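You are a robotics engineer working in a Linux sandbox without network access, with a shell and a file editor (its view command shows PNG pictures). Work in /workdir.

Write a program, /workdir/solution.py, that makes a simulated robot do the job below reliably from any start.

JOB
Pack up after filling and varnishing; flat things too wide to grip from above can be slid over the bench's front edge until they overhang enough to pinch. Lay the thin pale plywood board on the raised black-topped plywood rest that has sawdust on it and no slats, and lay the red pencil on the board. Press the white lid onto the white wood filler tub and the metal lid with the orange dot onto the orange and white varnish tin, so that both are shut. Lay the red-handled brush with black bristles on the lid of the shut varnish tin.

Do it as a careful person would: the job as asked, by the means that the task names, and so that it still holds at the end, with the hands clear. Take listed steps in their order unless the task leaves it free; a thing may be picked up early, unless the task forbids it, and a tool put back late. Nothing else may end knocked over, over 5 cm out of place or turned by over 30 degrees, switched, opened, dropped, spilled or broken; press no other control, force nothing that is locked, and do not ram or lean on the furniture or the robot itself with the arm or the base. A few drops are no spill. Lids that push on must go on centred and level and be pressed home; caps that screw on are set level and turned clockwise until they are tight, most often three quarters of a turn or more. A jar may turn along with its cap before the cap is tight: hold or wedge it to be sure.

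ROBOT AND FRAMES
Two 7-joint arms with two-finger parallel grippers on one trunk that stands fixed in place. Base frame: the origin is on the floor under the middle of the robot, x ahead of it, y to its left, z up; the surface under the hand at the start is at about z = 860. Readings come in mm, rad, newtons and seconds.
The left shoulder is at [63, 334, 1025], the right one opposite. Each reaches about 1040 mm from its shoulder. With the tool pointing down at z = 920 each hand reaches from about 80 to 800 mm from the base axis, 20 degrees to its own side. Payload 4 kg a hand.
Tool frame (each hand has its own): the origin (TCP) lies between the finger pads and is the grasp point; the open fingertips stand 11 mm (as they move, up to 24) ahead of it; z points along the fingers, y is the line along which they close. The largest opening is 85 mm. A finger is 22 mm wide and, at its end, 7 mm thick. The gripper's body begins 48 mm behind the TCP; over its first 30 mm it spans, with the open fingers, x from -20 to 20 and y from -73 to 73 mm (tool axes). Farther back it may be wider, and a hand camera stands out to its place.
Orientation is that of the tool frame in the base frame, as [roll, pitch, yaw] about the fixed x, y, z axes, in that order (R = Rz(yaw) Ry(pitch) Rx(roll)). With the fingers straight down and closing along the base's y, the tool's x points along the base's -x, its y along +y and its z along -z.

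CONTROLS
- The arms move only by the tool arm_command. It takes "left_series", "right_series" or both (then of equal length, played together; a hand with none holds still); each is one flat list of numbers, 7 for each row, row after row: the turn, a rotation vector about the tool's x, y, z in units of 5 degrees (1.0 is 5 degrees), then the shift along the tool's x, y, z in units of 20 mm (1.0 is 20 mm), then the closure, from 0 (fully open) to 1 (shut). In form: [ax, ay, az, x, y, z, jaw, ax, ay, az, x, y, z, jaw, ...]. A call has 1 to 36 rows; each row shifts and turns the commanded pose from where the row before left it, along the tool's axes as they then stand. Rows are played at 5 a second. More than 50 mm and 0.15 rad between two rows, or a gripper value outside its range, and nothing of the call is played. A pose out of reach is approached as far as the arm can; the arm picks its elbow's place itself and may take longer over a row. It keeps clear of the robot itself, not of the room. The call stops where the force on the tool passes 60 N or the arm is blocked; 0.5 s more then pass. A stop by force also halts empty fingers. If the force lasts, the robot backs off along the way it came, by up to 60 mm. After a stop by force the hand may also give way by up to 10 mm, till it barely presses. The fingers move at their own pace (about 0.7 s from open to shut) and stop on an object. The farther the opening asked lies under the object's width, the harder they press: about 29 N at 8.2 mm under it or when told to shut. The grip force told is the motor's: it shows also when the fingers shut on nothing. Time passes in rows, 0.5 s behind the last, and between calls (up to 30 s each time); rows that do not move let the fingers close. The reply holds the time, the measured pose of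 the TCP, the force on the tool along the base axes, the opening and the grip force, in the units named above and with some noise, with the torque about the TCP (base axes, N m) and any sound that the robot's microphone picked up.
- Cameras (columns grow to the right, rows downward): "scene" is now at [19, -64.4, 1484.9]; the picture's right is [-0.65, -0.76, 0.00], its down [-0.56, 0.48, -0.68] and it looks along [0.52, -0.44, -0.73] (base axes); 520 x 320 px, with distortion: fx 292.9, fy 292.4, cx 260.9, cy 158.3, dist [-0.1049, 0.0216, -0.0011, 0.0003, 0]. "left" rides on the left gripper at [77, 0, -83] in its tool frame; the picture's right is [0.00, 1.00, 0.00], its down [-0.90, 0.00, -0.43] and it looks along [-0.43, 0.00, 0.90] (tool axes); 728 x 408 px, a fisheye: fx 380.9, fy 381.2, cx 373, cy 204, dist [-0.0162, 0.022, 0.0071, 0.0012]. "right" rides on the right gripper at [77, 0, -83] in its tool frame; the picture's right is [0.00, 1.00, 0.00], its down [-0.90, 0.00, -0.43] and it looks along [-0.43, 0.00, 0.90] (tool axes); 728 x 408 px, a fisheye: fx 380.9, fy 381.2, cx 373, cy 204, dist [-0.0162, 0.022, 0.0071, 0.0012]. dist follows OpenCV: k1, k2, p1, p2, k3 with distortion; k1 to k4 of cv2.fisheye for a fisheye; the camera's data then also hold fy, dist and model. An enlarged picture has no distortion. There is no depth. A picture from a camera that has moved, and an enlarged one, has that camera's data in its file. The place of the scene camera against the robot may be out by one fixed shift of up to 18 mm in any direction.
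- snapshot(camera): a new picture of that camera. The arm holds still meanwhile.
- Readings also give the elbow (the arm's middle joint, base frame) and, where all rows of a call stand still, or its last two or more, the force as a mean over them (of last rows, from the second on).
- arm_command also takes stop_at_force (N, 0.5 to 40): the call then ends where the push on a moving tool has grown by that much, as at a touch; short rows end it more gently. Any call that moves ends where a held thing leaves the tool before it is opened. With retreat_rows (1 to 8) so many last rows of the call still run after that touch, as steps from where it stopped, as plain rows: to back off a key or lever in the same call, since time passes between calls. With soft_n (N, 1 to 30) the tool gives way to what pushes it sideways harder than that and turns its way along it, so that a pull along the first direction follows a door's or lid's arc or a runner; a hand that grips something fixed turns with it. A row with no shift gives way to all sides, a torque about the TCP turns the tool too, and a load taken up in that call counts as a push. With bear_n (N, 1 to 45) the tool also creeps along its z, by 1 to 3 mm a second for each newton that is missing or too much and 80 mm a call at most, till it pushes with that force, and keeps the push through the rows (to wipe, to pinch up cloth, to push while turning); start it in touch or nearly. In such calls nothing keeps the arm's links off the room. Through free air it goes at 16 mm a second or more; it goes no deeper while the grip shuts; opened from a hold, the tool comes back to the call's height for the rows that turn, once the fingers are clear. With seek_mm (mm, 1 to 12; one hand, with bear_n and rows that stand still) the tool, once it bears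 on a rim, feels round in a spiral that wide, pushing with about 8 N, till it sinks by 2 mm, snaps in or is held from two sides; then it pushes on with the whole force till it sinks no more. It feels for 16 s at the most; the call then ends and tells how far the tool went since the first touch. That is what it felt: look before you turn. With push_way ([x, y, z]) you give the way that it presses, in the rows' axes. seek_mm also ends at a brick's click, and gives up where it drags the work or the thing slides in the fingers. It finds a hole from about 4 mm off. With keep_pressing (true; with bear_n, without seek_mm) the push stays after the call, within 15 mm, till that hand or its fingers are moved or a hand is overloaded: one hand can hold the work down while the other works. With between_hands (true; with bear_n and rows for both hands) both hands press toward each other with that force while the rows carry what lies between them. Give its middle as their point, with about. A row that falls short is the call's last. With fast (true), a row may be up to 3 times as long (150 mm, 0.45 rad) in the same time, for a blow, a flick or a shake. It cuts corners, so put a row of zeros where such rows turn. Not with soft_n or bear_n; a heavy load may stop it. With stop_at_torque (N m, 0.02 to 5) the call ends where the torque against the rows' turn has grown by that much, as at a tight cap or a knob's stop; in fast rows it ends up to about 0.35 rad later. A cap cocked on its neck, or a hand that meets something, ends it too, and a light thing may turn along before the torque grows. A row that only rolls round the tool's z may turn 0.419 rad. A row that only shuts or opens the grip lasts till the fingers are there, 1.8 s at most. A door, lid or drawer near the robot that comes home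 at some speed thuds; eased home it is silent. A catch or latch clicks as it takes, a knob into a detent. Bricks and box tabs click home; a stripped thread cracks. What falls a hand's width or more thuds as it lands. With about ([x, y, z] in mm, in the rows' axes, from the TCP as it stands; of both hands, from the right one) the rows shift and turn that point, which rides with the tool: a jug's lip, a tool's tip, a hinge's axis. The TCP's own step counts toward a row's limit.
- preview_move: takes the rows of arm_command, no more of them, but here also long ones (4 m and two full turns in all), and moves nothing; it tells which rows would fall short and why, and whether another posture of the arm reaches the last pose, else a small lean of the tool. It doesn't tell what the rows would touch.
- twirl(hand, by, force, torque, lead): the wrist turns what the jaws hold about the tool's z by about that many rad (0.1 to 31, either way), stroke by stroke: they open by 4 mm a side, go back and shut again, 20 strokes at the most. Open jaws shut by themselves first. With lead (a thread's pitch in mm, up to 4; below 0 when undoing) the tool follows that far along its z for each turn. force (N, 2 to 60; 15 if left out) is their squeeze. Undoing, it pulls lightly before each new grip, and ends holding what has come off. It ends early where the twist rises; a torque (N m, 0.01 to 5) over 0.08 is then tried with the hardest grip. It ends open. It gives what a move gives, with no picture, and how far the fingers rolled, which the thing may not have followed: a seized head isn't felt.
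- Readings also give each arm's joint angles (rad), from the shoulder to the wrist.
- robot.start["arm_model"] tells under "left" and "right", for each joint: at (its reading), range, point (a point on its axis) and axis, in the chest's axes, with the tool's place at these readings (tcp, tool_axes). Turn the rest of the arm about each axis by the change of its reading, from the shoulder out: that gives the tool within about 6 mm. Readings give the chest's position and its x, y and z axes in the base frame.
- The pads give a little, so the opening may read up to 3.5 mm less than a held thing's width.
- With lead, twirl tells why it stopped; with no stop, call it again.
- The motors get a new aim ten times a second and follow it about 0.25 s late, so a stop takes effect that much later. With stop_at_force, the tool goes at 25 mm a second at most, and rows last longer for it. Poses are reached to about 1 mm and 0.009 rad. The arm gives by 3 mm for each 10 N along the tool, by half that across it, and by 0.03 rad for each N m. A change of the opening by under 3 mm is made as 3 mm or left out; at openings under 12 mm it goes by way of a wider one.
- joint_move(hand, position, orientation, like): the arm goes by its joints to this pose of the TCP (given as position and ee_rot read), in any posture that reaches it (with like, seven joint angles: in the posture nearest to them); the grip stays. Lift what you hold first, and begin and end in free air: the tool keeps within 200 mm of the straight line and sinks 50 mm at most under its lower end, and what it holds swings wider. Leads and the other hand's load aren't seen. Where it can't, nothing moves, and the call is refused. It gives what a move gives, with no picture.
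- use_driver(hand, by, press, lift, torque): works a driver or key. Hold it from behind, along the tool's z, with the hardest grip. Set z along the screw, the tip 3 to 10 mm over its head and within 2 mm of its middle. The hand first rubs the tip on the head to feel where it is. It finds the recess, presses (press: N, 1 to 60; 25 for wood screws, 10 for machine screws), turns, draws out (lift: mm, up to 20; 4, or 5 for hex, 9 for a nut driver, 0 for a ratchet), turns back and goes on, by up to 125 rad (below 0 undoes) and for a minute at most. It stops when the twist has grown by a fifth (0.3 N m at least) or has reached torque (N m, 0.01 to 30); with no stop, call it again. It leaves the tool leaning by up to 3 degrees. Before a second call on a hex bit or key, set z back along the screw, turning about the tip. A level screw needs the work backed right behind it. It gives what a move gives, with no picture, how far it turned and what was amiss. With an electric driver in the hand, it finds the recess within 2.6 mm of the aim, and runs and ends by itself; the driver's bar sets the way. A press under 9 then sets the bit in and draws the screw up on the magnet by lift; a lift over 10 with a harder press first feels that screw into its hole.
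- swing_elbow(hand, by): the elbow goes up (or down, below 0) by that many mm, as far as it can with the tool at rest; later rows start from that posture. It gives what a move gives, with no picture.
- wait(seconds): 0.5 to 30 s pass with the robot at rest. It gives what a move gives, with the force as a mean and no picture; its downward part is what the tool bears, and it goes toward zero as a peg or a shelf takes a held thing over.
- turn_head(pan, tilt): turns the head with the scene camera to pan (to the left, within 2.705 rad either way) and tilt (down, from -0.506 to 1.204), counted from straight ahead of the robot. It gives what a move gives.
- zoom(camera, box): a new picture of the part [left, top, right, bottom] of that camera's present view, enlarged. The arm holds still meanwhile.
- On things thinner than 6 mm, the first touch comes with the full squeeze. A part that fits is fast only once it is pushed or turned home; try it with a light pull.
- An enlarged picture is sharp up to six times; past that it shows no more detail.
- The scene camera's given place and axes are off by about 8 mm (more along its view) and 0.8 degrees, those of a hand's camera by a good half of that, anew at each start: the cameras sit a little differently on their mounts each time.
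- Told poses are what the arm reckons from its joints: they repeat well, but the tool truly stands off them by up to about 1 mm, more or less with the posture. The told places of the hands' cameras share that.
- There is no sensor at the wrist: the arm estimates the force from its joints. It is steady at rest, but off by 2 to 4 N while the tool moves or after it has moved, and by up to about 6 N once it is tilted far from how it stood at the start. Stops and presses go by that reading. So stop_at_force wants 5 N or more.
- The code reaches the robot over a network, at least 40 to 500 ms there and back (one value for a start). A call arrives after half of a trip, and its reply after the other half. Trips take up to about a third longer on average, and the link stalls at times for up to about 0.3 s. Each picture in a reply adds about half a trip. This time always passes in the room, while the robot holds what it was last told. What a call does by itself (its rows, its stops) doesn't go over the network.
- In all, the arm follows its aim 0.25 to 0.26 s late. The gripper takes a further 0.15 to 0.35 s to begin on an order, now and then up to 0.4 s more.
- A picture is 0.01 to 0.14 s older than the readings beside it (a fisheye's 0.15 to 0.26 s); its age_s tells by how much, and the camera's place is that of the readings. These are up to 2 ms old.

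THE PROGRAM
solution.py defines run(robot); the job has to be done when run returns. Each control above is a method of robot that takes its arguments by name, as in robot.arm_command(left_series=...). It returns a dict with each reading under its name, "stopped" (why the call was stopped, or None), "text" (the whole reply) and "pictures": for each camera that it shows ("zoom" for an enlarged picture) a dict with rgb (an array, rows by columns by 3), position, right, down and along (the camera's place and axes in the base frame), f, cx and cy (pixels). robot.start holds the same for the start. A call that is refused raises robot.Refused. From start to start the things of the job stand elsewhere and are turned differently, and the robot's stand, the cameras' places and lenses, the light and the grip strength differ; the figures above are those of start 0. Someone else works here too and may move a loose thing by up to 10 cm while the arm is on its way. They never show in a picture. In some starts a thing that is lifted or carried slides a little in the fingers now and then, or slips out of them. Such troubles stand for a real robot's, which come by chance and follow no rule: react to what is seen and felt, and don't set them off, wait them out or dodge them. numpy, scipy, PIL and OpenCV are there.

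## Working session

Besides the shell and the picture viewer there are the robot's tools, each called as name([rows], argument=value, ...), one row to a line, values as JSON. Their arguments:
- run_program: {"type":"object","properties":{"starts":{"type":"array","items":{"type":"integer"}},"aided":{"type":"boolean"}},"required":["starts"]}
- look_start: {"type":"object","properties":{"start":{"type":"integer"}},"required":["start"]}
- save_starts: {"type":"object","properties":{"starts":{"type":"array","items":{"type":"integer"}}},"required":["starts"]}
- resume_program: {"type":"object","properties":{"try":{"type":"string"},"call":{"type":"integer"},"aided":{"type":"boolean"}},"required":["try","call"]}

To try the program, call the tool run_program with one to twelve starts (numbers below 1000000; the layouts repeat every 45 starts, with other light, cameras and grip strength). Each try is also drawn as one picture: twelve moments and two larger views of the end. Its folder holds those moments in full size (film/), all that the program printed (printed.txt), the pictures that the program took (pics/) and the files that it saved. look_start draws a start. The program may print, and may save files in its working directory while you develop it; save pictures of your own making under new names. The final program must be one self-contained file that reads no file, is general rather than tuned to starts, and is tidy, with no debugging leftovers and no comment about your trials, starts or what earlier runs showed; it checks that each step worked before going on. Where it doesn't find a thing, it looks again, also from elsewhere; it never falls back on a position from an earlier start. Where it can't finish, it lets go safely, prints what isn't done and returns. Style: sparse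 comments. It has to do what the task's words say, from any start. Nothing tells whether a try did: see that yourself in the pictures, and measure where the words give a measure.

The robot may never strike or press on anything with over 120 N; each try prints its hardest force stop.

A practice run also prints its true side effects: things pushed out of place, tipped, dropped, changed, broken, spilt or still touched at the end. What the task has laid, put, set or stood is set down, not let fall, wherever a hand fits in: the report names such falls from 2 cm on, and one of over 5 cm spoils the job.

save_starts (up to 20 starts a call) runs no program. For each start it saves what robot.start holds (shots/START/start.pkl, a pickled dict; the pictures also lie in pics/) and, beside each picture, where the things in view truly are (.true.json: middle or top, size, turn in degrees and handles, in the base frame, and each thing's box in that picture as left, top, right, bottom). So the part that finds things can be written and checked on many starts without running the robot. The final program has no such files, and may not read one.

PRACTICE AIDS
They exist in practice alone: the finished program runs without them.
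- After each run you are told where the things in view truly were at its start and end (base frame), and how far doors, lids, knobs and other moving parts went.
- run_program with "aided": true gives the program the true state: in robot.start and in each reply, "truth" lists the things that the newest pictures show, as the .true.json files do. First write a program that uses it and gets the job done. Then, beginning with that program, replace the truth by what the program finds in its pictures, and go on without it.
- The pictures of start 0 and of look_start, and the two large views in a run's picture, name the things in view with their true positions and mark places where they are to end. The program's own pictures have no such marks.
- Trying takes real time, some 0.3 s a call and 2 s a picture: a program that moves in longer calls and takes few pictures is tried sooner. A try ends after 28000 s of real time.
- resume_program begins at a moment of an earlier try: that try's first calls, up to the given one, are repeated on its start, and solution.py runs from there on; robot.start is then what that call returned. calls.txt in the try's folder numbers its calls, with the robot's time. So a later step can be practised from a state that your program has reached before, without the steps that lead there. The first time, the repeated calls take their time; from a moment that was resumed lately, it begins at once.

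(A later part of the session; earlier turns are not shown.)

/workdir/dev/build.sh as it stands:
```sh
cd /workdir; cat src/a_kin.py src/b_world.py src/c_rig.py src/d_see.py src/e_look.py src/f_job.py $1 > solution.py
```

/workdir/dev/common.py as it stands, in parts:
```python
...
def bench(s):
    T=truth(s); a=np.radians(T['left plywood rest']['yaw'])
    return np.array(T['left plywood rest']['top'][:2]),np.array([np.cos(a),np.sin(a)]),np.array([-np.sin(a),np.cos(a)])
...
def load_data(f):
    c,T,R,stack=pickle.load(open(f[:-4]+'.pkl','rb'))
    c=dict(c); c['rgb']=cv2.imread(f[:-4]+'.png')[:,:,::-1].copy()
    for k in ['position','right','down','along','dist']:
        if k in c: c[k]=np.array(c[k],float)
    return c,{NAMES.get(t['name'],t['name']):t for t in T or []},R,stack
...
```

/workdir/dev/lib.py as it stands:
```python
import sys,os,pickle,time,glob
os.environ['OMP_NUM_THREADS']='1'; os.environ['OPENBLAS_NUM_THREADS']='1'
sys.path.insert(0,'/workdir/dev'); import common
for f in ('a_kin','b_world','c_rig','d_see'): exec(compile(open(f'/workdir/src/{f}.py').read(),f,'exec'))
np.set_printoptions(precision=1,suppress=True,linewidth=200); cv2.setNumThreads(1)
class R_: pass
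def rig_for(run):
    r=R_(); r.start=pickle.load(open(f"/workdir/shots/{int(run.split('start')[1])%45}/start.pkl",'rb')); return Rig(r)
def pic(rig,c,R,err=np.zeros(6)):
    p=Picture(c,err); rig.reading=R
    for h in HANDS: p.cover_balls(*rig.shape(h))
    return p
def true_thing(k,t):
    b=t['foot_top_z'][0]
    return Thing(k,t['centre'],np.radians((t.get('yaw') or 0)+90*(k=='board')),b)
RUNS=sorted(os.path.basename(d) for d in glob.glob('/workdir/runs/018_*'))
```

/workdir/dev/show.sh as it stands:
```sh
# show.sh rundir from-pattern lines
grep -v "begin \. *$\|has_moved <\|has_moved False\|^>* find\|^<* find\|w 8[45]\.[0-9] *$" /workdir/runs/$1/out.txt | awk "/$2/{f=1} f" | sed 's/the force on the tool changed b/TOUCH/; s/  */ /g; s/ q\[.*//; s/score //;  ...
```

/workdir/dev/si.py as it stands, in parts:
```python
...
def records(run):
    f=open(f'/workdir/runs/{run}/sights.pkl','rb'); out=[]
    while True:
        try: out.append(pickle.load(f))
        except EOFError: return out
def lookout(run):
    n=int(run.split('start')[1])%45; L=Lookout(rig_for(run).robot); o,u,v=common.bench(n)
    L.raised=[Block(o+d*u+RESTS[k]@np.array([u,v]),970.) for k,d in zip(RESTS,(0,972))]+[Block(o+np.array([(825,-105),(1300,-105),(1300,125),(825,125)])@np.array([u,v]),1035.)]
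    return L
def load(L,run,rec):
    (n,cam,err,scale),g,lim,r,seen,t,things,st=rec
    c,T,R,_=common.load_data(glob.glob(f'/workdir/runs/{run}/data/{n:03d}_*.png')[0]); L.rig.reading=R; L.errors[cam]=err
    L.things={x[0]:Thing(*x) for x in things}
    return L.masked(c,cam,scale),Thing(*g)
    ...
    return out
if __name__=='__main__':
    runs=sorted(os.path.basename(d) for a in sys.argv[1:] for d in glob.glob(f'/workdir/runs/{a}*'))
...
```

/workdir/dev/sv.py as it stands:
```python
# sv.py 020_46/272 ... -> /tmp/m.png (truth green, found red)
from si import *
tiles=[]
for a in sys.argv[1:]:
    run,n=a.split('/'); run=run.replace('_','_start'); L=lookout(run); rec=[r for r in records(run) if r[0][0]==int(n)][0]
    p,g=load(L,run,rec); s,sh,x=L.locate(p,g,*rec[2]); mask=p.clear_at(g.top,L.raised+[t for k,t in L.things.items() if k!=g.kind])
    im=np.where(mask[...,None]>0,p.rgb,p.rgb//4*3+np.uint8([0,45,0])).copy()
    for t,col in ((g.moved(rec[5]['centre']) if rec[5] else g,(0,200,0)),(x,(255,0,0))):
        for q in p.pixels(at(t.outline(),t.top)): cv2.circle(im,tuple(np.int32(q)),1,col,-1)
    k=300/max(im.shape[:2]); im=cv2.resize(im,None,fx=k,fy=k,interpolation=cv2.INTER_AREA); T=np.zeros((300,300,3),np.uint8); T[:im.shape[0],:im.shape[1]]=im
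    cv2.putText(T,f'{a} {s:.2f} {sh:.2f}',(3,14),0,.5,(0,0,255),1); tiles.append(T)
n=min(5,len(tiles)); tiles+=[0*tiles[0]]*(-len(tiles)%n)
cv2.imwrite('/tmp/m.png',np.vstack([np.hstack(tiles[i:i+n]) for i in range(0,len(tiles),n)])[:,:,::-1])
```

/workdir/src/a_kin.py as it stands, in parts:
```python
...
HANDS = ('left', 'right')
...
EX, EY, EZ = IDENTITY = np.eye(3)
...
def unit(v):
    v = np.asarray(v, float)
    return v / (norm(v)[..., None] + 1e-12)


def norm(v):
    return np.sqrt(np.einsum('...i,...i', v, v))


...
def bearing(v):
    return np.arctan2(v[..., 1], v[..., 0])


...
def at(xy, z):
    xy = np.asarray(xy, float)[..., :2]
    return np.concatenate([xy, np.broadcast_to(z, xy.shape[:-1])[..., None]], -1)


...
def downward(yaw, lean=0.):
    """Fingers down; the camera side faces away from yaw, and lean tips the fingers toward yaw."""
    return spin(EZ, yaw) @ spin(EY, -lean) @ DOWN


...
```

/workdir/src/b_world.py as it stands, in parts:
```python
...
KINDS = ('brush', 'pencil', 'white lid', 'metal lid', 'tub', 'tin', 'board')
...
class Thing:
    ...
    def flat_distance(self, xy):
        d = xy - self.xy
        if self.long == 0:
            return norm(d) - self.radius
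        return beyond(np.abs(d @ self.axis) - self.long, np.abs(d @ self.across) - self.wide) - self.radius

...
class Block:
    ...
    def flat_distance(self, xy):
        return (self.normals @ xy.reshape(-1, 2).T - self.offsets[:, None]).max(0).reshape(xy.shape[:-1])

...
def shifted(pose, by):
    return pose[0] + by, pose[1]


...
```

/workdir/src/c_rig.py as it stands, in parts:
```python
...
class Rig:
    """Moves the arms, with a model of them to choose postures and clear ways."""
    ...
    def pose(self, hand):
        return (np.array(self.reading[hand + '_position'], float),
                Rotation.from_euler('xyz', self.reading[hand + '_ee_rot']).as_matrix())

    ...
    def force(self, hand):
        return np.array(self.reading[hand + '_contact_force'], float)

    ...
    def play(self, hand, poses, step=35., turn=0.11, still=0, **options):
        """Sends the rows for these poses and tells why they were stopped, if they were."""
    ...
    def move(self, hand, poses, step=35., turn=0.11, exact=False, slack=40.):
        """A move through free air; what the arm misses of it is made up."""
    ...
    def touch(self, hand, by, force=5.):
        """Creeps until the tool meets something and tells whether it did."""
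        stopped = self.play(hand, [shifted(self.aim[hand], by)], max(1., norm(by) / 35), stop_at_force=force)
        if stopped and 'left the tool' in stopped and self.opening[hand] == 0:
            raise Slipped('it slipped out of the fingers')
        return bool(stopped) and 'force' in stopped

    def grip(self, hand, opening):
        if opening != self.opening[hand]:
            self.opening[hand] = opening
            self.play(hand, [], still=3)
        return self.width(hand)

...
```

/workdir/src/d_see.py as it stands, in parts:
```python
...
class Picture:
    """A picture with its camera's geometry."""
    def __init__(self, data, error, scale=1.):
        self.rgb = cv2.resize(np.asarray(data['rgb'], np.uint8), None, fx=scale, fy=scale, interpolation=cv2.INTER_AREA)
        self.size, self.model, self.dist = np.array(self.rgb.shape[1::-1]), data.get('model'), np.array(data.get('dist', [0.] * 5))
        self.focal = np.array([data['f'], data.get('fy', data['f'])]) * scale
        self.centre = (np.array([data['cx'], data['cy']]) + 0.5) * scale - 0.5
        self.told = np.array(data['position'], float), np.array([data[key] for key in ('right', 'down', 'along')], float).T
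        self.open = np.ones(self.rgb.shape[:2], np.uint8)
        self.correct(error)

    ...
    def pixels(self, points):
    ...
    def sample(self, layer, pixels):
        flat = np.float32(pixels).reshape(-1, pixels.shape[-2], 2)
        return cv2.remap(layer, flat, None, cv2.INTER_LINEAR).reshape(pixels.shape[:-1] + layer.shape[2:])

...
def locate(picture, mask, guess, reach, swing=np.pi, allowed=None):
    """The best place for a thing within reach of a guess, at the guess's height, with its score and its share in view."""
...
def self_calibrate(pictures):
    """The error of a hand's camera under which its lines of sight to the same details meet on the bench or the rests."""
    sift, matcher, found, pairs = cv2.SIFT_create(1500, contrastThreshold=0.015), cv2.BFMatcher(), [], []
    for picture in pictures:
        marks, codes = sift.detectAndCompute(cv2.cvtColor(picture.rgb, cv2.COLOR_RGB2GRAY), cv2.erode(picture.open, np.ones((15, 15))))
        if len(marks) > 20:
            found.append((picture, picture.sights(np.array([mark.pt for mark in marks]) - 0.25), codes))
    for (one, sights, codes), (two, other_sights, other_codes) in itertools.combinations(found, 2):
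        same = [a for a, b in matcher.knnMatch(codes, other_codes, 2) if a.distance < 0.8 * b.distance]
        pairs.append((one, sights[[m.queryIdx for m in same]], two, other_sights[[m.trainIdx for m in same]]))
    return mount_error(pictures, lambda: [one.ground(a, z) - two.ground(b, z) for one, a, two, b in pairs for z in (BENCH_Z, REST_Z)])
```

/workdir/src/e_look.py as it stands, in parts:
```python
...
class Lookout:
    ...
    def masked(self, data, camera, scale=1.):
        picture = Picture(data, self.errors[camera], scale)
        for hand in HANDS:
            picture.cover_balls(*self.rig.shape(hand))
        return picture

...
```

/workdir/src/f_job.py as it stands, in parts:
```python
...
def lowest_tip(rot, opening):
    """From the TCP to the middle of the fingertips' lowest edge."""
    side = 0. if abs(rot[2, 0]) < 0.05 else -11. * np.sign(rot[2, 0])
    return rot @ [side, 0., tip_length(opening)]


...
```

View /tmp/m.png

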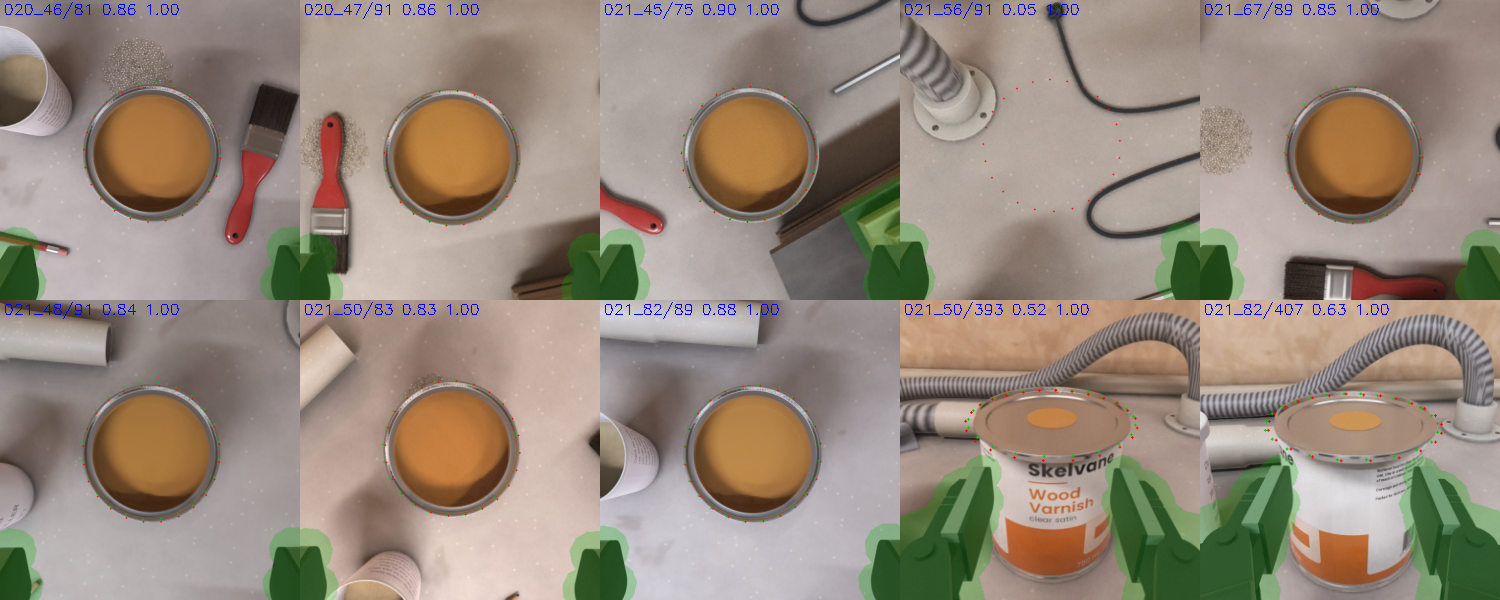

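```bash
cd /workdir/dev && cat > heap.py <<'E'
from si import *
tiles=[]
for run in ['020_start46','020_start47','021_start67','021_start48','021_start50','021_start82']:
    n=int(run.split('start')[1])%45; o,u,v=common.bench(n); L=lookout(run)
    U,V=np.meshgrid(np.arange(500,740,1.),np.arange(400,160,-1.)); P=at(o+U[...,None]*u+V[...,None]*v,860.)
    cands=[]
    for f in sorted(glob.glob(f'/workdir/runs/{run}/data/*_[lr]*.pkl')+glob.glob(f'/workdir/runs/{run}/data/*_zoom.pkl')):
        c=pickle.load(open(f,'rb'))[0]; d=(P[120,120]-np.array(c['position']))
        if norm(d)>560 or unit(d)[2]>-0.6 or unit(d)@np.array(c['along'])<0.85: continue
        cands.append(f)
    col=[]
    for order in (cands,cands[::-1]):
        for f in order:
            c,T,R,_=common.load_data(f[:-3]+'png'); p=Picture(c,np.zeros(6)); px=p.pixels(P)
            if p.sample(p.open,px)[80:160,80:160].mean()>.99: break
        im=p.sample(p.rgb,px).copy(); cv2.putText(im,run[9:]+' '+os.path.basename(f)[:3],(3,14),0,.5,(0,0,255),1); col.append(im)
    tiles.append(np.vstack(col))
cv2.imwrite('/tmp/m.png',np.hstack(tiles)[:,:,::-1])
E
python heap.py
```

```text
(no output)
```

View /tmp/m.png

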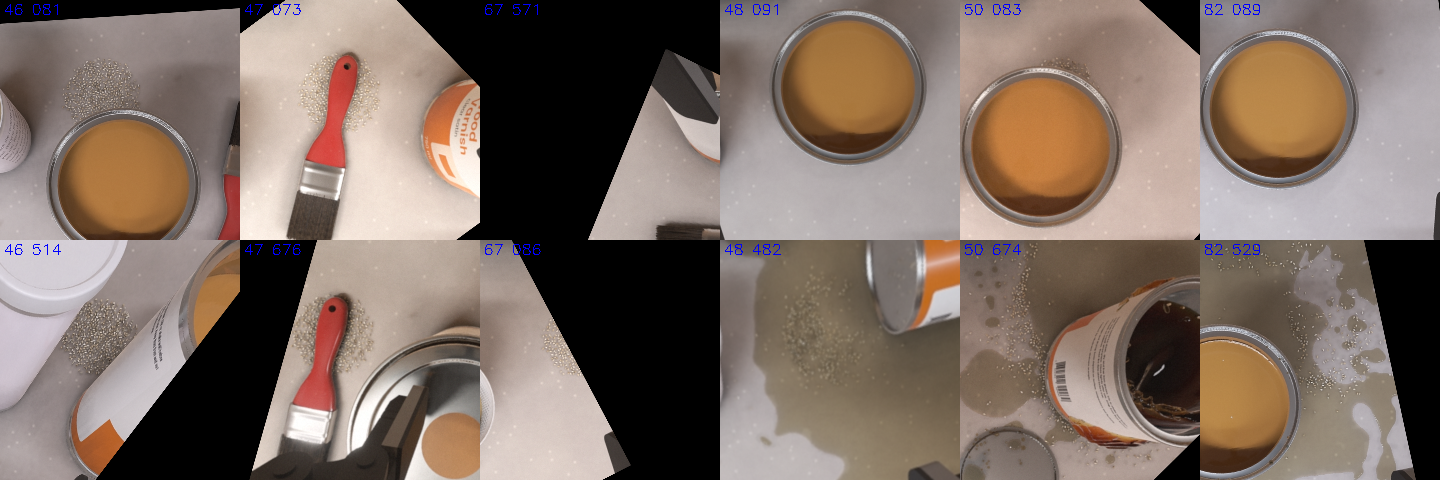

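```bash
cd /workdir/dev && cat > patch.py <<'E'
from lib import *
import json
N = {'plywood shim':'board','wood filler tub':'tub','wood varnish tin':'tin','glue brush':'brush','lid':'metal lid','pencil':'pencil','filler tub lid':'white lid'}
for n in range(45):
    o,u,v=common.bench(n); T={}
    for f in glob.glob(f'/workdir/shots/{n}/pics/*.true.json'):
        d=json.load(open(f)); d=d if isinstance(d,list) else d.get('things',d)
        for t in d:
            if t['name'] in N: T[N[t['name']]]=true_thing(N[t['name']],t)
    r={k:int(t.flat_distance(o+600*u+310*v)+6*(k=='tub')-40) for k,t in T.items()}
    r={k:d for k,d in r.items() if d<15}
    if r or len(T)<7: print(n,r,set(KINDS)-set(T) or '',end='; ')
E
python patch.py
cat > z_res.py <<'E'

import pickle
def run(robot):
    np.set_printoptions(precision=1, suppress=True, linewidth=200)
    print([k for k in robot.start if not k.startswith(('left','right'))], list(robot.start.get('pictures',{})))
    rig=Rig.__new__(Rig); rig.robot=robot; rig.reading=robot.start; rig.aim={h:rig.pose(h) for h in HANDS}; rig.heard=''
    h=min(HANDS,key=rig.width); rig.opening={h:52.5}
    def T():
        t={t['name']:t for t in rig.reading.get('truth',[])}
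        return t['wood varnish tin'],t['lid']
    def show(tag):
        a,b=T()
        print(tag,rig.pose(h)[0],np.round(rig.force(h)),a['centre'],a['tilt'],'lid',np.subtract(b['centre'],a['centre']),b['tilt'],(rig.reading['stopped'] or '')[-20:],rig.heard)
        return b['tilt']>5
    rig.play(h,[],still=1); show('start')
    R=rig.aim[h][1]; ahead=R[:,2]; a,b=T(); c=np.array(a['centre']); z=rig.aim[h][0][2]
    rig.play(h,[(at(c-69.5*ahead,z),R)],2.5,stop_at_force=10.)
    if show('pushed'): return
    rig.move(h,[shifted(rig.aim[h],-14*ahead)],3.); rig.move(h,[shifted(rig.aim[h],55*EZ)])
    if show('off'): return
    rig.grip(h,20.); R=downward(bearing(ahead)+np.pi,-1.25)
    on=(at(T()[1]['centre'],977)-lowest_tip(R,20.),R)
    rig.move(h,[shifted(on,40*EZ)]); rig.move(h,[shifted(on,20*EZ)],exact=True)
    rig.touch(h,-26*EZ); show('touch')
    rig.play(h,[shifted(rig.aim[h],-14*EZ)],0.4,stop_at_force=30.); show('ramp')
    rig.play(h,[],still=8,bear_n=28.,push_way=(-EZ@R).tolist()); show('bear')
    rig.move(h,[shifted(on,60*EZ)],15.); show('up')
    rig.play(h,[],still=10); show('end')
E
cd /workdir; sh dev/build.sh dev/z_res.py; sed -n 405,408p runs/021_start82/calls.txt; sed -n 391,395p runs/021_start50/calls.txt
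```

```text
0 {'brush': -28} ; 1 {'tin': 8} ; 2 {'brush': -56} {'white lid'}; 3 {'tin': -65} ; 5 {'tin': -30} ; 7 {'brush': -2} ; 8 {'brush': -11} ; 14 {} {'white lid'}; 17 {} {'white lid'}; 18 {'tin': -27, 'brush': 0} ; 19 {'brush': -55} ; 20 {} {'white lid'}; 21 {'tin': -23} ; 23 {'tin': 4} ; 24 {'tin': 1} ; 26 {'tin': -42} ; 27 {'tin': -31} ; 29 {'tin': 7} ; 30 {'tin': 12, 'brush': -57} ; 32 {'tin': 0} ; 33 {} {'white lid'}; 34 {'tin': -30} ; 37 {'tin': -55} ; 39 {'brush': -20} ; 405 761.0 s arm_command
406 763.2 s arm_command
407 763.5 s zoom
408 768.0 s arm_command
391 837.4 s arm_command
392 839.5 s arm_command
393 839.9 s zoom
394 844.5 s arm_command
395 846.5 s arm_command
```

```bash
cd /workdir; sed -i 's/c-69.5\*ahead/c-67.2*ahead/' dev/z_res.py; sh dev/build.sh dev/z_res.py
```

```text
(no output)
```

resume_program(try="021_start82", call=406, aided=true)

```text
start 82: the program ran to its end; ended at 797 s after 12 calls; force stops 0; side effects: none; picture: runs/022_start82/film.png
truly, at the start (base frame, mm): plywood shim middle [604.0, 62.0, 864.0], turned -90.0 degrees; left plywood rest top [510.0, 330.0, 970.0], turned -90.0 degrees; wood filler tub middle [774.0, -109.0, 917.0], turned 161.0 degrees; wood varnish tin middle [790.0, -248.0, 918.0], turned -156.0 degrees; glue brush middle [540.0, -349.0, 867.0], turned -3.0 degrees; lid middle [460.0, -270.0, 862.0], turned -90.0 degrees; pencil middle [384.0, -53.0, 864.0], turned 90.0 degrees; spare clamp pad middle [625.0, 187.0, 974.0], turned -65.0 degrees; filler tub lid middle [460.0, -100.0, 865.0], turned -90.0 degrees
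truly, at the end (base frame, mm): plywood shim middle [508.0, 323.0, 974.0], turned -59.0 degrees; left plywood rest top [510.0, 330.0, 970.0], turned -90.0 degrees; wood filler tub middle [775.0, -110.0, 917.0], turned 160.0 degrees; wood varnish tin middle [790.0, -248.0, 918.0], turned -156.0 degrees; glue brush middle [540.0, -349.0, 867.0], turned -3.0 degrees; lid middle [790.0, -248.0, 979.0], turned -87.0 degrees; pencil middle [503.0, 322.0, 983.0], turned 32.0 degrees; filler tub lid middle [775.0, -110.0, 972.0], turned -86.0 degrees; vacuum nozzle middle [930.0, -155.0, 887.0], turned -90.0 degrees; vacuum hose middle [1040.0, -145.0, 917.0]; grey shop rag middle [848.0, 34.0, 874.0], its own corners [[774.0, 95.0, 880.0], [827.0, 35.0, 861.0], [885.0, -52.0, 861.0], [924.0, 68.0, 872.0]], 40% lying open; sanded pine slat middle [434.0, -652.0, 980.0], turned -90.0 degrees; sanded pine slat middle [463.0, -652.0, 1000.0], turned -90.0 degrees; rough cut pine slat middle [493.0, -658.0, 1020.0], turned -90.0 degrees; sanded pine slat middle [475.0, -656.0, 980.0], turned -90.0 degrees
truly, parts that move: toolbox latch turns from 0 (shut) to 100 (open) degrees: 0 at the start, 0 to 0 on the way, 0 at the end; toolbox handle turns from 0 (shut) to 90 (open) degrees: -0 at the start, -0 to -0 on the way, -0 at the end; toolbox lid turns from 0 (shut) to 105 (open) degrees: -0 at the start, -0 to -0 on the way, -0 at the end; bar clamp jaw slides from -16 (shut) to 227 (open) mm: -0.6 at the start, -0.6 to -0.6 on the way, -0.6 at the end; bar clamp jaw slides from -10 (shut) to 230 (open) mm: -0.6 at the start, -0.6 to -0.6 on the way, -0.6 at the end; white spray bottle trigger turns from 0 (shut) to 22 (open) degrees: -0 at the start, -0 to -0 on the way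, -0 at the end; blue spray bottle trigger turns from 0 (shut) to 22 (open) degrees: -0 at the start, -0 to -0 on the way, -0 at the end; bar clamp screw handle turns from -180 (shut) to 1440 (open) degrees: 0 at the start, 0 to 0 on the way, 0 at the end
['stopped', 'text', 'clock', 'chest position', 'chest axes', 'head pan, tilt', 'truth', 'pictures', 'arm_model'] []
start [ 686.8 -233.7  973.7] [1. 3. 0.] [790.0, -248.0, 918.0] 0 lid [-23.   2.  61.] 0  
pushed [ 723.9 -239.4  973.6] [-0.  2.  0.] [790.0, -248.0, 918.0] 0 lid [-2.  1. 61.] 0  
off [ 709.9 -236.9 1028. ] [-0.  2.  0.] [790.0, -248.0, 918.0] 0 lid [-2.  1. 61.] 0  
touch [ 768.4 -244.7  998.9] [-0.  1.  3.] [790.0, -248.0, 918.0] 0 lid [-2.  1. 61.] 0 long as the tool got 
ramp [ 768.1 -244.7  997.9] [-0.  2. 14.] [790.0, -248.0, 918.0] 0 lid [-2.  1. 61.] 0  
bear [ 769.2 -245.3  998. ] [-1.  3. 27.] [790.0, -248.0, 918.0] 0 lid [-1.  0. 61.] 0  snap
up [ 770.5 -244.8 1056.9] [-1. -0.  1.] [790.0, -248.0, 918.0] 0 lid [ 0.  0. 61.] 0  snap
end [ 770.8 -244.6 1056.7] [-1. -0.  1.] [790.0, -248.0, 918.0] 0 lid [ 0.  0. 61.] 0  snap
```

```bash
cd /workdir/dev && python si.py 021 2>&1 | cut -c1-130 | head -50; cat > bias.py <<'E'
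from si import *
for run in sorted(os.path.basename(d) for a in sys.argv[1:] for d in glob.glob(f'/workdir/runs/{a}*')):
    out={'left':[],'right':[]}; seen=set()
    for rec in records(run):
        if not rec[7][-1].startswith('find ') or rec[2][0]>100 or rec[5] is None or rec[3][0]<.5 or rec[1][0] not in('tin','tub','metal lid','white lid'): continue
        if (rec[1][0],rec[0][1],rec[1][3]>900) in seen: continue
        seen.add((rec[1][0],rec[0][1],rec[1][3]>900))
        c=pickle.load(open(glob.glob(f'/workdir/runs/{run}/data/{rec[0][0]:03d}_*.pkl')[0],'rb'))[0]
        e=at(rec[4][1]-np.array(rec[5]['centre'][:2]),0.)
        out[rec[0][1]].append(f"{rec[1][0][:3]}{'^'*int(rec[1][3]>900)} {e@c['right']:.1f},{e@c['down']:.1f}@{np.degrees(bearing(np.array(c['down']))):.0f}")
    for h in out: print(run[9:],h[0],' | '.join(out[h]))
E
python bias.py 020 021
```

```text
find board hand              n20/20 share 0.82 0.88 score 0.51 0.84 err 1.2 2.3  
find board^ hand             n18/18 share 0.96 1.00 score 0.46 0.86 err 1.1 1.9  
find brush hand              n23/23 share 0.89 1.00 score 0.59 0.74 err 2.2 5.2  021_56/73
find brush^ hand             n2/2 share 1.00 1.00 score 0.77 0.79 err 2.8 3.3  
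find metal lid hand          n33/33 share 0.87 1.00 score 0.36 0.85 err 0.8 2.6 021_50/419 
find metal lid^ hand         n5/5 share 0.53 1.00 score 0.84 0.89 err 1.2 2.9  
find pencil hand             n14/14 share 1.00 1.00 score 0.79 0.87 err 5.2 7.9  021_45/61
find pencil^ hand            n6/6 share 1.00 1.00 score 0.85 0.87 err 6.2 7.6  021_48/243
find tin hand                n30/30 share 1.00 1.00 score 0.23 0.85 err 1.9 26.3 021_50/622 021_50/513
find tub hand                n12/12 share 1.00 1.00 score 0.71 0.81 err 0.9 2.4  
find white lid hand          n25/25 share 1.00 1.00 score 0.88 0.91 err 1.2 2.7  
find white lid^ hand         n6/6 share 1.00 1.00 score 0.85 0.90 err 0.9 1.7  
find_unde tin hand 0 hidden
find_unde tin head 0 hidden
m/centre_ metal lid^ hand    n12/12 share 0.68 0.72 score 0.52 0.62 err 1.5 2.5  
m/centre_ metal lid^ head 0 hidden
m/centre_ white lid^ hand    n12/12 share 0.50 0.75 score 0.66 0.73 err 3.2 5.8  021_82/316
m/drag board hand            n14/14 share 0.66 0.70 score 0.55 0.69 err 1.0 2.9  
m/drag board^ hand           n12/12 share 0.50 0.62 score 0.41 0.76 err 0.9 2.0 021_45/147 
m/drag brush hand            n8/8 share 0.84 0.84 score 0.06 0.07 err 5.5 7.2 021_67/576 021_67/576
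m/drag brush head 8 hidden
m/drag metal lid hand        n24/24 share 0.57 0.64 score 0.56 0.69 err 0.9 2.6  
m/drag metal lid^ hand 0 hidden
m/drag metal lid^ head 0 hidden
m/drag white lid hand        n26/26 share 0.53 0.62 score 0.16 0.78 err 1.0 10.3 021_45/226 021_45/226
m/drag white lid head 2 hidden
m/pick_an brush hand         n4/4 share 0.63 0.71 score 0.59 0.71 err 3.1 3.5  
m/pick_an brush head         n3/3 share 0.58 0.68 score 0.72 0.73 err 3.9 4.0  
m/pick_an pencil hand        n14/14 share 0.67 1.00 score 0.57 0.82 err 2.1 3.4  
m/press_l metal lid^ hand    n3/3 share 0.43 0.65 score 0.63 0.76 err 1.8 2.6  
m/press_l metal lid^ head 0 hidden
m/press_l white lid^ hand    n4/6 share 0.35 0.51 score 0.27 0.50 err 3.8 5.0 021_45/273 021_67/298
m/press_l white lid^ head 1 hidden
m/refresh board head         n6/6 share 0.87 0.89 score 0.73 0.79 err 1.5 2.4  
m/refresh board^ head        n31/32 share 0.32 1.00 score 0.45 0.80 err 4.2 4.6 021_50/328 021_48/511
m/refresh brush head         n43/44 share 0.37 1.00 score 0.41 0.74 err 3.1 5.8 021_67/421 021_56/187
m/refresh metal lid head     n28/32 share 0.87 1.00 score 0.37 0.82 err 1.6 2.9 021_50/505 
m/refresh metal lid^ head 7 hidden
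m/refresh pencil head        n10/11 share 1.00 1.00 score 0.86 0.86 err 2.7 3.0  
m/refresh pencil^ head       n34/35 share 0.38 1.00 score 0.54 0.81 err 0.9 4.4  
m/refresh tin head           n28/30 share 0.53 1.00 score 0.49 0.78 err 2.0 4.3  
m/refresh tub head           n17/18 share 0.30 1.00 score 0.38 0.75 err 1.9 2.8 021_45/154 
m/refresh white lid head     n17/18 share 1.00 1.00 score 0.86 0.87 err 2.0 2.9  
m/refresh white lid^ head    n28/28 share 1.00 1.00 score 0.57 0.78 err 1.3 3.1  
take_aim16 board^ hand       n6/6 share 0.44 0.46 score 0.73 0.83 err 4.0 9.9  021_67/225
take_aim16 board^ head       n2/2 share 0.84 0.85 score 0.60 0.70 err 2.8 4.5  021_45/179
take_aim16 metal lid^ hand   n2/2 share 0.35 0.39 score 0.53 0.61 err 1.3 1.4  
take_aim16 tin hand          n6/6 share 0.80 0.88 score 0.59 0.70 err 0.8 3.0  
take_aim16 tub hand          n6/6 share 1.00 1.00 score 0.41 0.51 err 2.4 4.7 021_67/275 021_45/249
take_aim16 tub head          n1/1 share 0.46 0.46 score 0.46 0.46 err 2.1 2.1  
46 l whi 1.4,-0.3@98 | tub -0.1,-0.1@145 | whi^ 0.1,1.5@145
46 r whi -0.2,0.3@-150 | met 0.2,0.3@-171 | tub 0.3,0.7@-167 | tin 0.1,1.8@-176 | whi^ -0.9,1.4@-167
47 l 
47 r whi 0.4,-0.2@-153 | met 1.3,-1.0@-178 | tub 1.1,-0.1@-166 | tin 0.7,0.8@170 | whi^ 0.4,0.3@-166 | met^ 0.7,0.3@135
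45 l 
45 r whi 0.4,0.4@156 | met 0.5,0.6@116 | tub 0.5,-0.1@142 | tin -0.6,1.2@106 | whi^ 0.4,0.5@107 | met^ 0.3,1.0@72
48 l whi 0.6,0.7@133 | tub 0.6,0.1@147
48 r whi -0.8,1.2@-107 | met 0.8,1.2@-162 | tub 0.8,1.3@-159 | tin 0.4,2.2@-173 | whi^ 0.6,1.6@166
50 l tin 1.9,0.5@-177 | whi 1.4,1.1@167 | tub 0.8,0.3@-170 | whi^ 0.4,-0.2@-135 | met 0.8,0.3@157
50 r whi 0.7,1.5@-120 | met 0.3,0.5@-134 | tub 0.7,0.9@-124
56 l whi 0.7,0.9@129 | tub 0.4,0.1@138
56 r whi 1.5,1.7@-147 | met 1.5,1.3@-170 | tub 2.0,1.3@-168 | tin 0.8,1.4@169 | whi^ 0.9,1.1@158 | met^ 1.3,2.6@-157
67 l whi 0.4,0.4@132 | tub 0.1,0.2@148 | whi^ -0.0,-0.2@-177 | met 0.6,-1.4@121 | tin 1.4,0.4@134
67 r whi 1.1,0.6@-98 | met 0.8,0.5@-152 | tub 1.5,0.2@-153 | tin 1.5,1.3@-179 | met^ 1.2,0.3@-179
82 l whi 0.3,-1.5@99 | tub 1.2,-1.8@149 | whi^ 1.2,-0.1@-177 | met 0.8,-1.9@124
82 r whi 0.6,0.3@141 | met 0.1,0.1@120 | tub 0.9,-0.4@-163 | tin 1.4,0.5@-174
```

```bash
cd /workdir/dev && cat > bias2.py <<'E'
from si import *
import si, lib
def one2(a):
    run,dc,ds=a
    src=open('/workdir/src/d_see.py').read().replace("data['cy']]) + 0.5)",f"data['cy']]) + {0.5+dc})").replace("marks]) - 0.25",f"marks]) + {ds}")
    exec(src,si.__dict__)
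    L=lookout(run); E={}
    for h in HANDS:
        P=[]
        for f in sorted(glob.glob(f'/workdir/runs/{run}/data/*_{h}.png')):
            c,T,R,st=common.load_data(f); L.rig.reading=R; L.errors[h]=np.zeros(6); P.append(L.masked(c,h))
        E[h]=si.self_calibrate(P[:5])
    out=[]; seen=set()
    for rec in records(run):
        if not rec[7][-1].startswith('find ') or rec[2][0]>100 or rec[5] is None or rec[3][0]<.6 or rec[1][0] not in('tin','tub','metal lid','white lid'): continue
        if (rec[1][0],rec[0][1],rec[1][3]>900) in seen: continue
        seen.add((rec[1][0],rec[0][1],rec[1][3]>900))
        rec=((rec[0][0],rec[0][1],E[rec[0][1]],rec[0][3]),)+rec[1:]
        p,g=load(L,run,rec); s,sh,x=L.locate(p,g,*rec[2]); e=at(x.xy-np.array(rec[5]['centre'][:2]),0.)
        out.append([*(e@p.axes)[:2],g.kind=='tin'])
    return out
if __name__=='__main__':
    runs=sorted(os.path.basename(d) for a in sys.argv[1:] for d in glob.glob(f'/workdir/runs/{a}*'))
    for dc,ds in ((0,-.25),(-.5,-.25),(-.5,0),(-.5,.25)):
        A=np.array(sum(Pool(2).map(one2,[(r,dc,ds) for r in runs]),[]))
        print(dc,ds,'all',np.round(A[:,:2].mean(0),2).tolist(),np.round(A[:,:2].std(0),2).tolist(),'tin',np.round(A[A[:,2]>0,:2].mean(0),2).tolist(),np.round(A[A[:,2]>0,:2].std(0),2).tolist())
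E
python bias2.py 020 021; python sv.py 021_67/576 021_45/226 021_45/273 021_67/298 021_82/316 021_67/225 021_67/275 021_45/249 021_56/73 021_45/61; sh show.sh 021_start67 "lay_brush" 45
```

```text
0 -0.25 all [0.68, 0.5] [0.59, 0.87] tin [0.84, 1.13] [0.74, 0.6]
-0.5 -0.25 all [0.38, 0.3] [0.63, 0.84] tin [0.3, 1.01] [0.87, 0.41]
-0.5 0 all [0.23, 0.08] [0.61, 0.84] tin [0.41, 0.68] [0.79, 0.55]
-0.5 0.25 all [0.04, -0.15] [0.64, 0.83] tin [0.28, 0.27] [0.97, 0.66]
> lay_brush
<<< begin (right cost 0.23 z[ 0.3 -0.2 -0.9]
 SEE 433 right r40 <brush 557.5 -338.7 88 z860> 0.73 1.00 off 1.9 err [ 0.5 -2.7 -0.5]
>> pick_and_lay <brush 557.5 -338.7 88 z860> . <metal lid 694.7 -325.2 -15 z977>
!!! begin OutOfReach no arm reaches there
!! pick_and_lay OutOfReach no arm reaches there
>> relocate <brush 557.5 -338.7 88 z860> .
>>> pick_and_lay <brush 557.5 -338.7 88 z860> .
!!!! begin OutOfReach no arm reaches there
!!! pick_and_lay OutOfReach no arm reaches there
>>> drag [<brush 557.5 -338.7 88 z860> <brush 564.6 -132.0 88 z860> <brush 479.2 -129.1 88 z860>]
 439 889s a r [ 557.6 -323.4 967.3] F [ 0.7 -0.4 -0.5] w 12.8 
<<<< begin (right cost 1.32 z[ 0. 0. -1.]
 440 891s a r [ 558.4 -324.4 913.6] F [ 0.9 0.1 -0.6] w 12.8 
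 SEE 441 right r16 <brush 556.5 -335.0 87 z860> 0.07 0.87 off 4.1 err [-0.5 1. -0.5]
 SEE 442 scene r16 <brush 550.0 -362.2 72 z860> 0.00 0.00 off 30.2 err [ -7. -26.2 -0.5]
<<<< has_moved True cpu0.2
 443 894s a r [ 558.1 -324. 967.5] F [ 0.1 1.2 -3. ] w 12.8 
!!! drag Moved the brush is no longer where it was seen
!! relocate Moved the brush is no longer where it was seen
! lay_brush Moved the brush is no longer where it was seen
> let_go
> refresh
<<< begin (right cost 0.17 z[-0.1 -0.3 -1. ]
 SEE 448 right r40 <brush 558.0 -338.0 88 z860> 0.74 1.00 off 1.0 err [ 1. -2. -0.5]
 SEE 449 scene r16 <pencil 412.6 422.6 33 z979> 0.81 1.00 off 1.9 err [-1.4 -1.4 0. ]
 SEE 450 scene r16 <white lid 642.5 -28.2 -15 z968> 0.78 1.00 off 1.4 err [-1.5 0.8 0.8]
 SEE 451 scene r16 <metal lid 687.2 -348.7 -15 z977> 0.00 0.00 off 24.5 err [ -7.8 -24.7 -0.2]
 SEE 452 scene r16 <board 408.3 419.2 33 z970> 0.86 1.00 off 2.6 err [1.3 0.2 0.5]
> lay_brush
<<< begin (right cost 0.11 z[-0.1 -0.3 -1. ]
 SEE 455 right r40 <brush 558.0 -338.0 88 z860> 0.75 0.97 off 0.0 err [ 1. -2. -0.5]
>> pick_and_lay <brush 558.0 -338.0 88 z860> . <metal lid 694.7 -325.2 -15 z977>
!!! begin OutOfReach no arm reaches there
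!! pick_and_lay OutOfReach no arm reaches there
>> relocate <brush 558.0 -338.0 88 z860> .
>>> pick_and_lay <brush 558.0 -338.0 88 z860> .
!!!! begin OutOfReach no arm reaches there
!!! pick_and_lay OutOfReach no arm reaches there
>>> drag [<brush 558.0 -338.0 88 z860> <brush 564.4 -131.7 88 z860> <brush 479.2 -129.1 88 z860>]
 458 926s a r [ 558.2 -322.5 967.6] F [-0.1 1.7 0. ] w 12.8 
<<<< begin (right cost 1.24 z[ 0. 0. -1.]
 459 928s a r [ 558.8 -324. 914.2] F [-0.9 0.5 0.7] w 12.8 
 SEE 460 right r16 <brush 555.2 -335.7 86 z860> 0.07 0.84 off 3.9 err [-1.8 0.3 -0.5]
 SEE 461 scene r16 <brush 550.5 -361.5 72 z860> 0.00 0.00 off 30.2 err [ -6.5 -25.5 -0.5]
```

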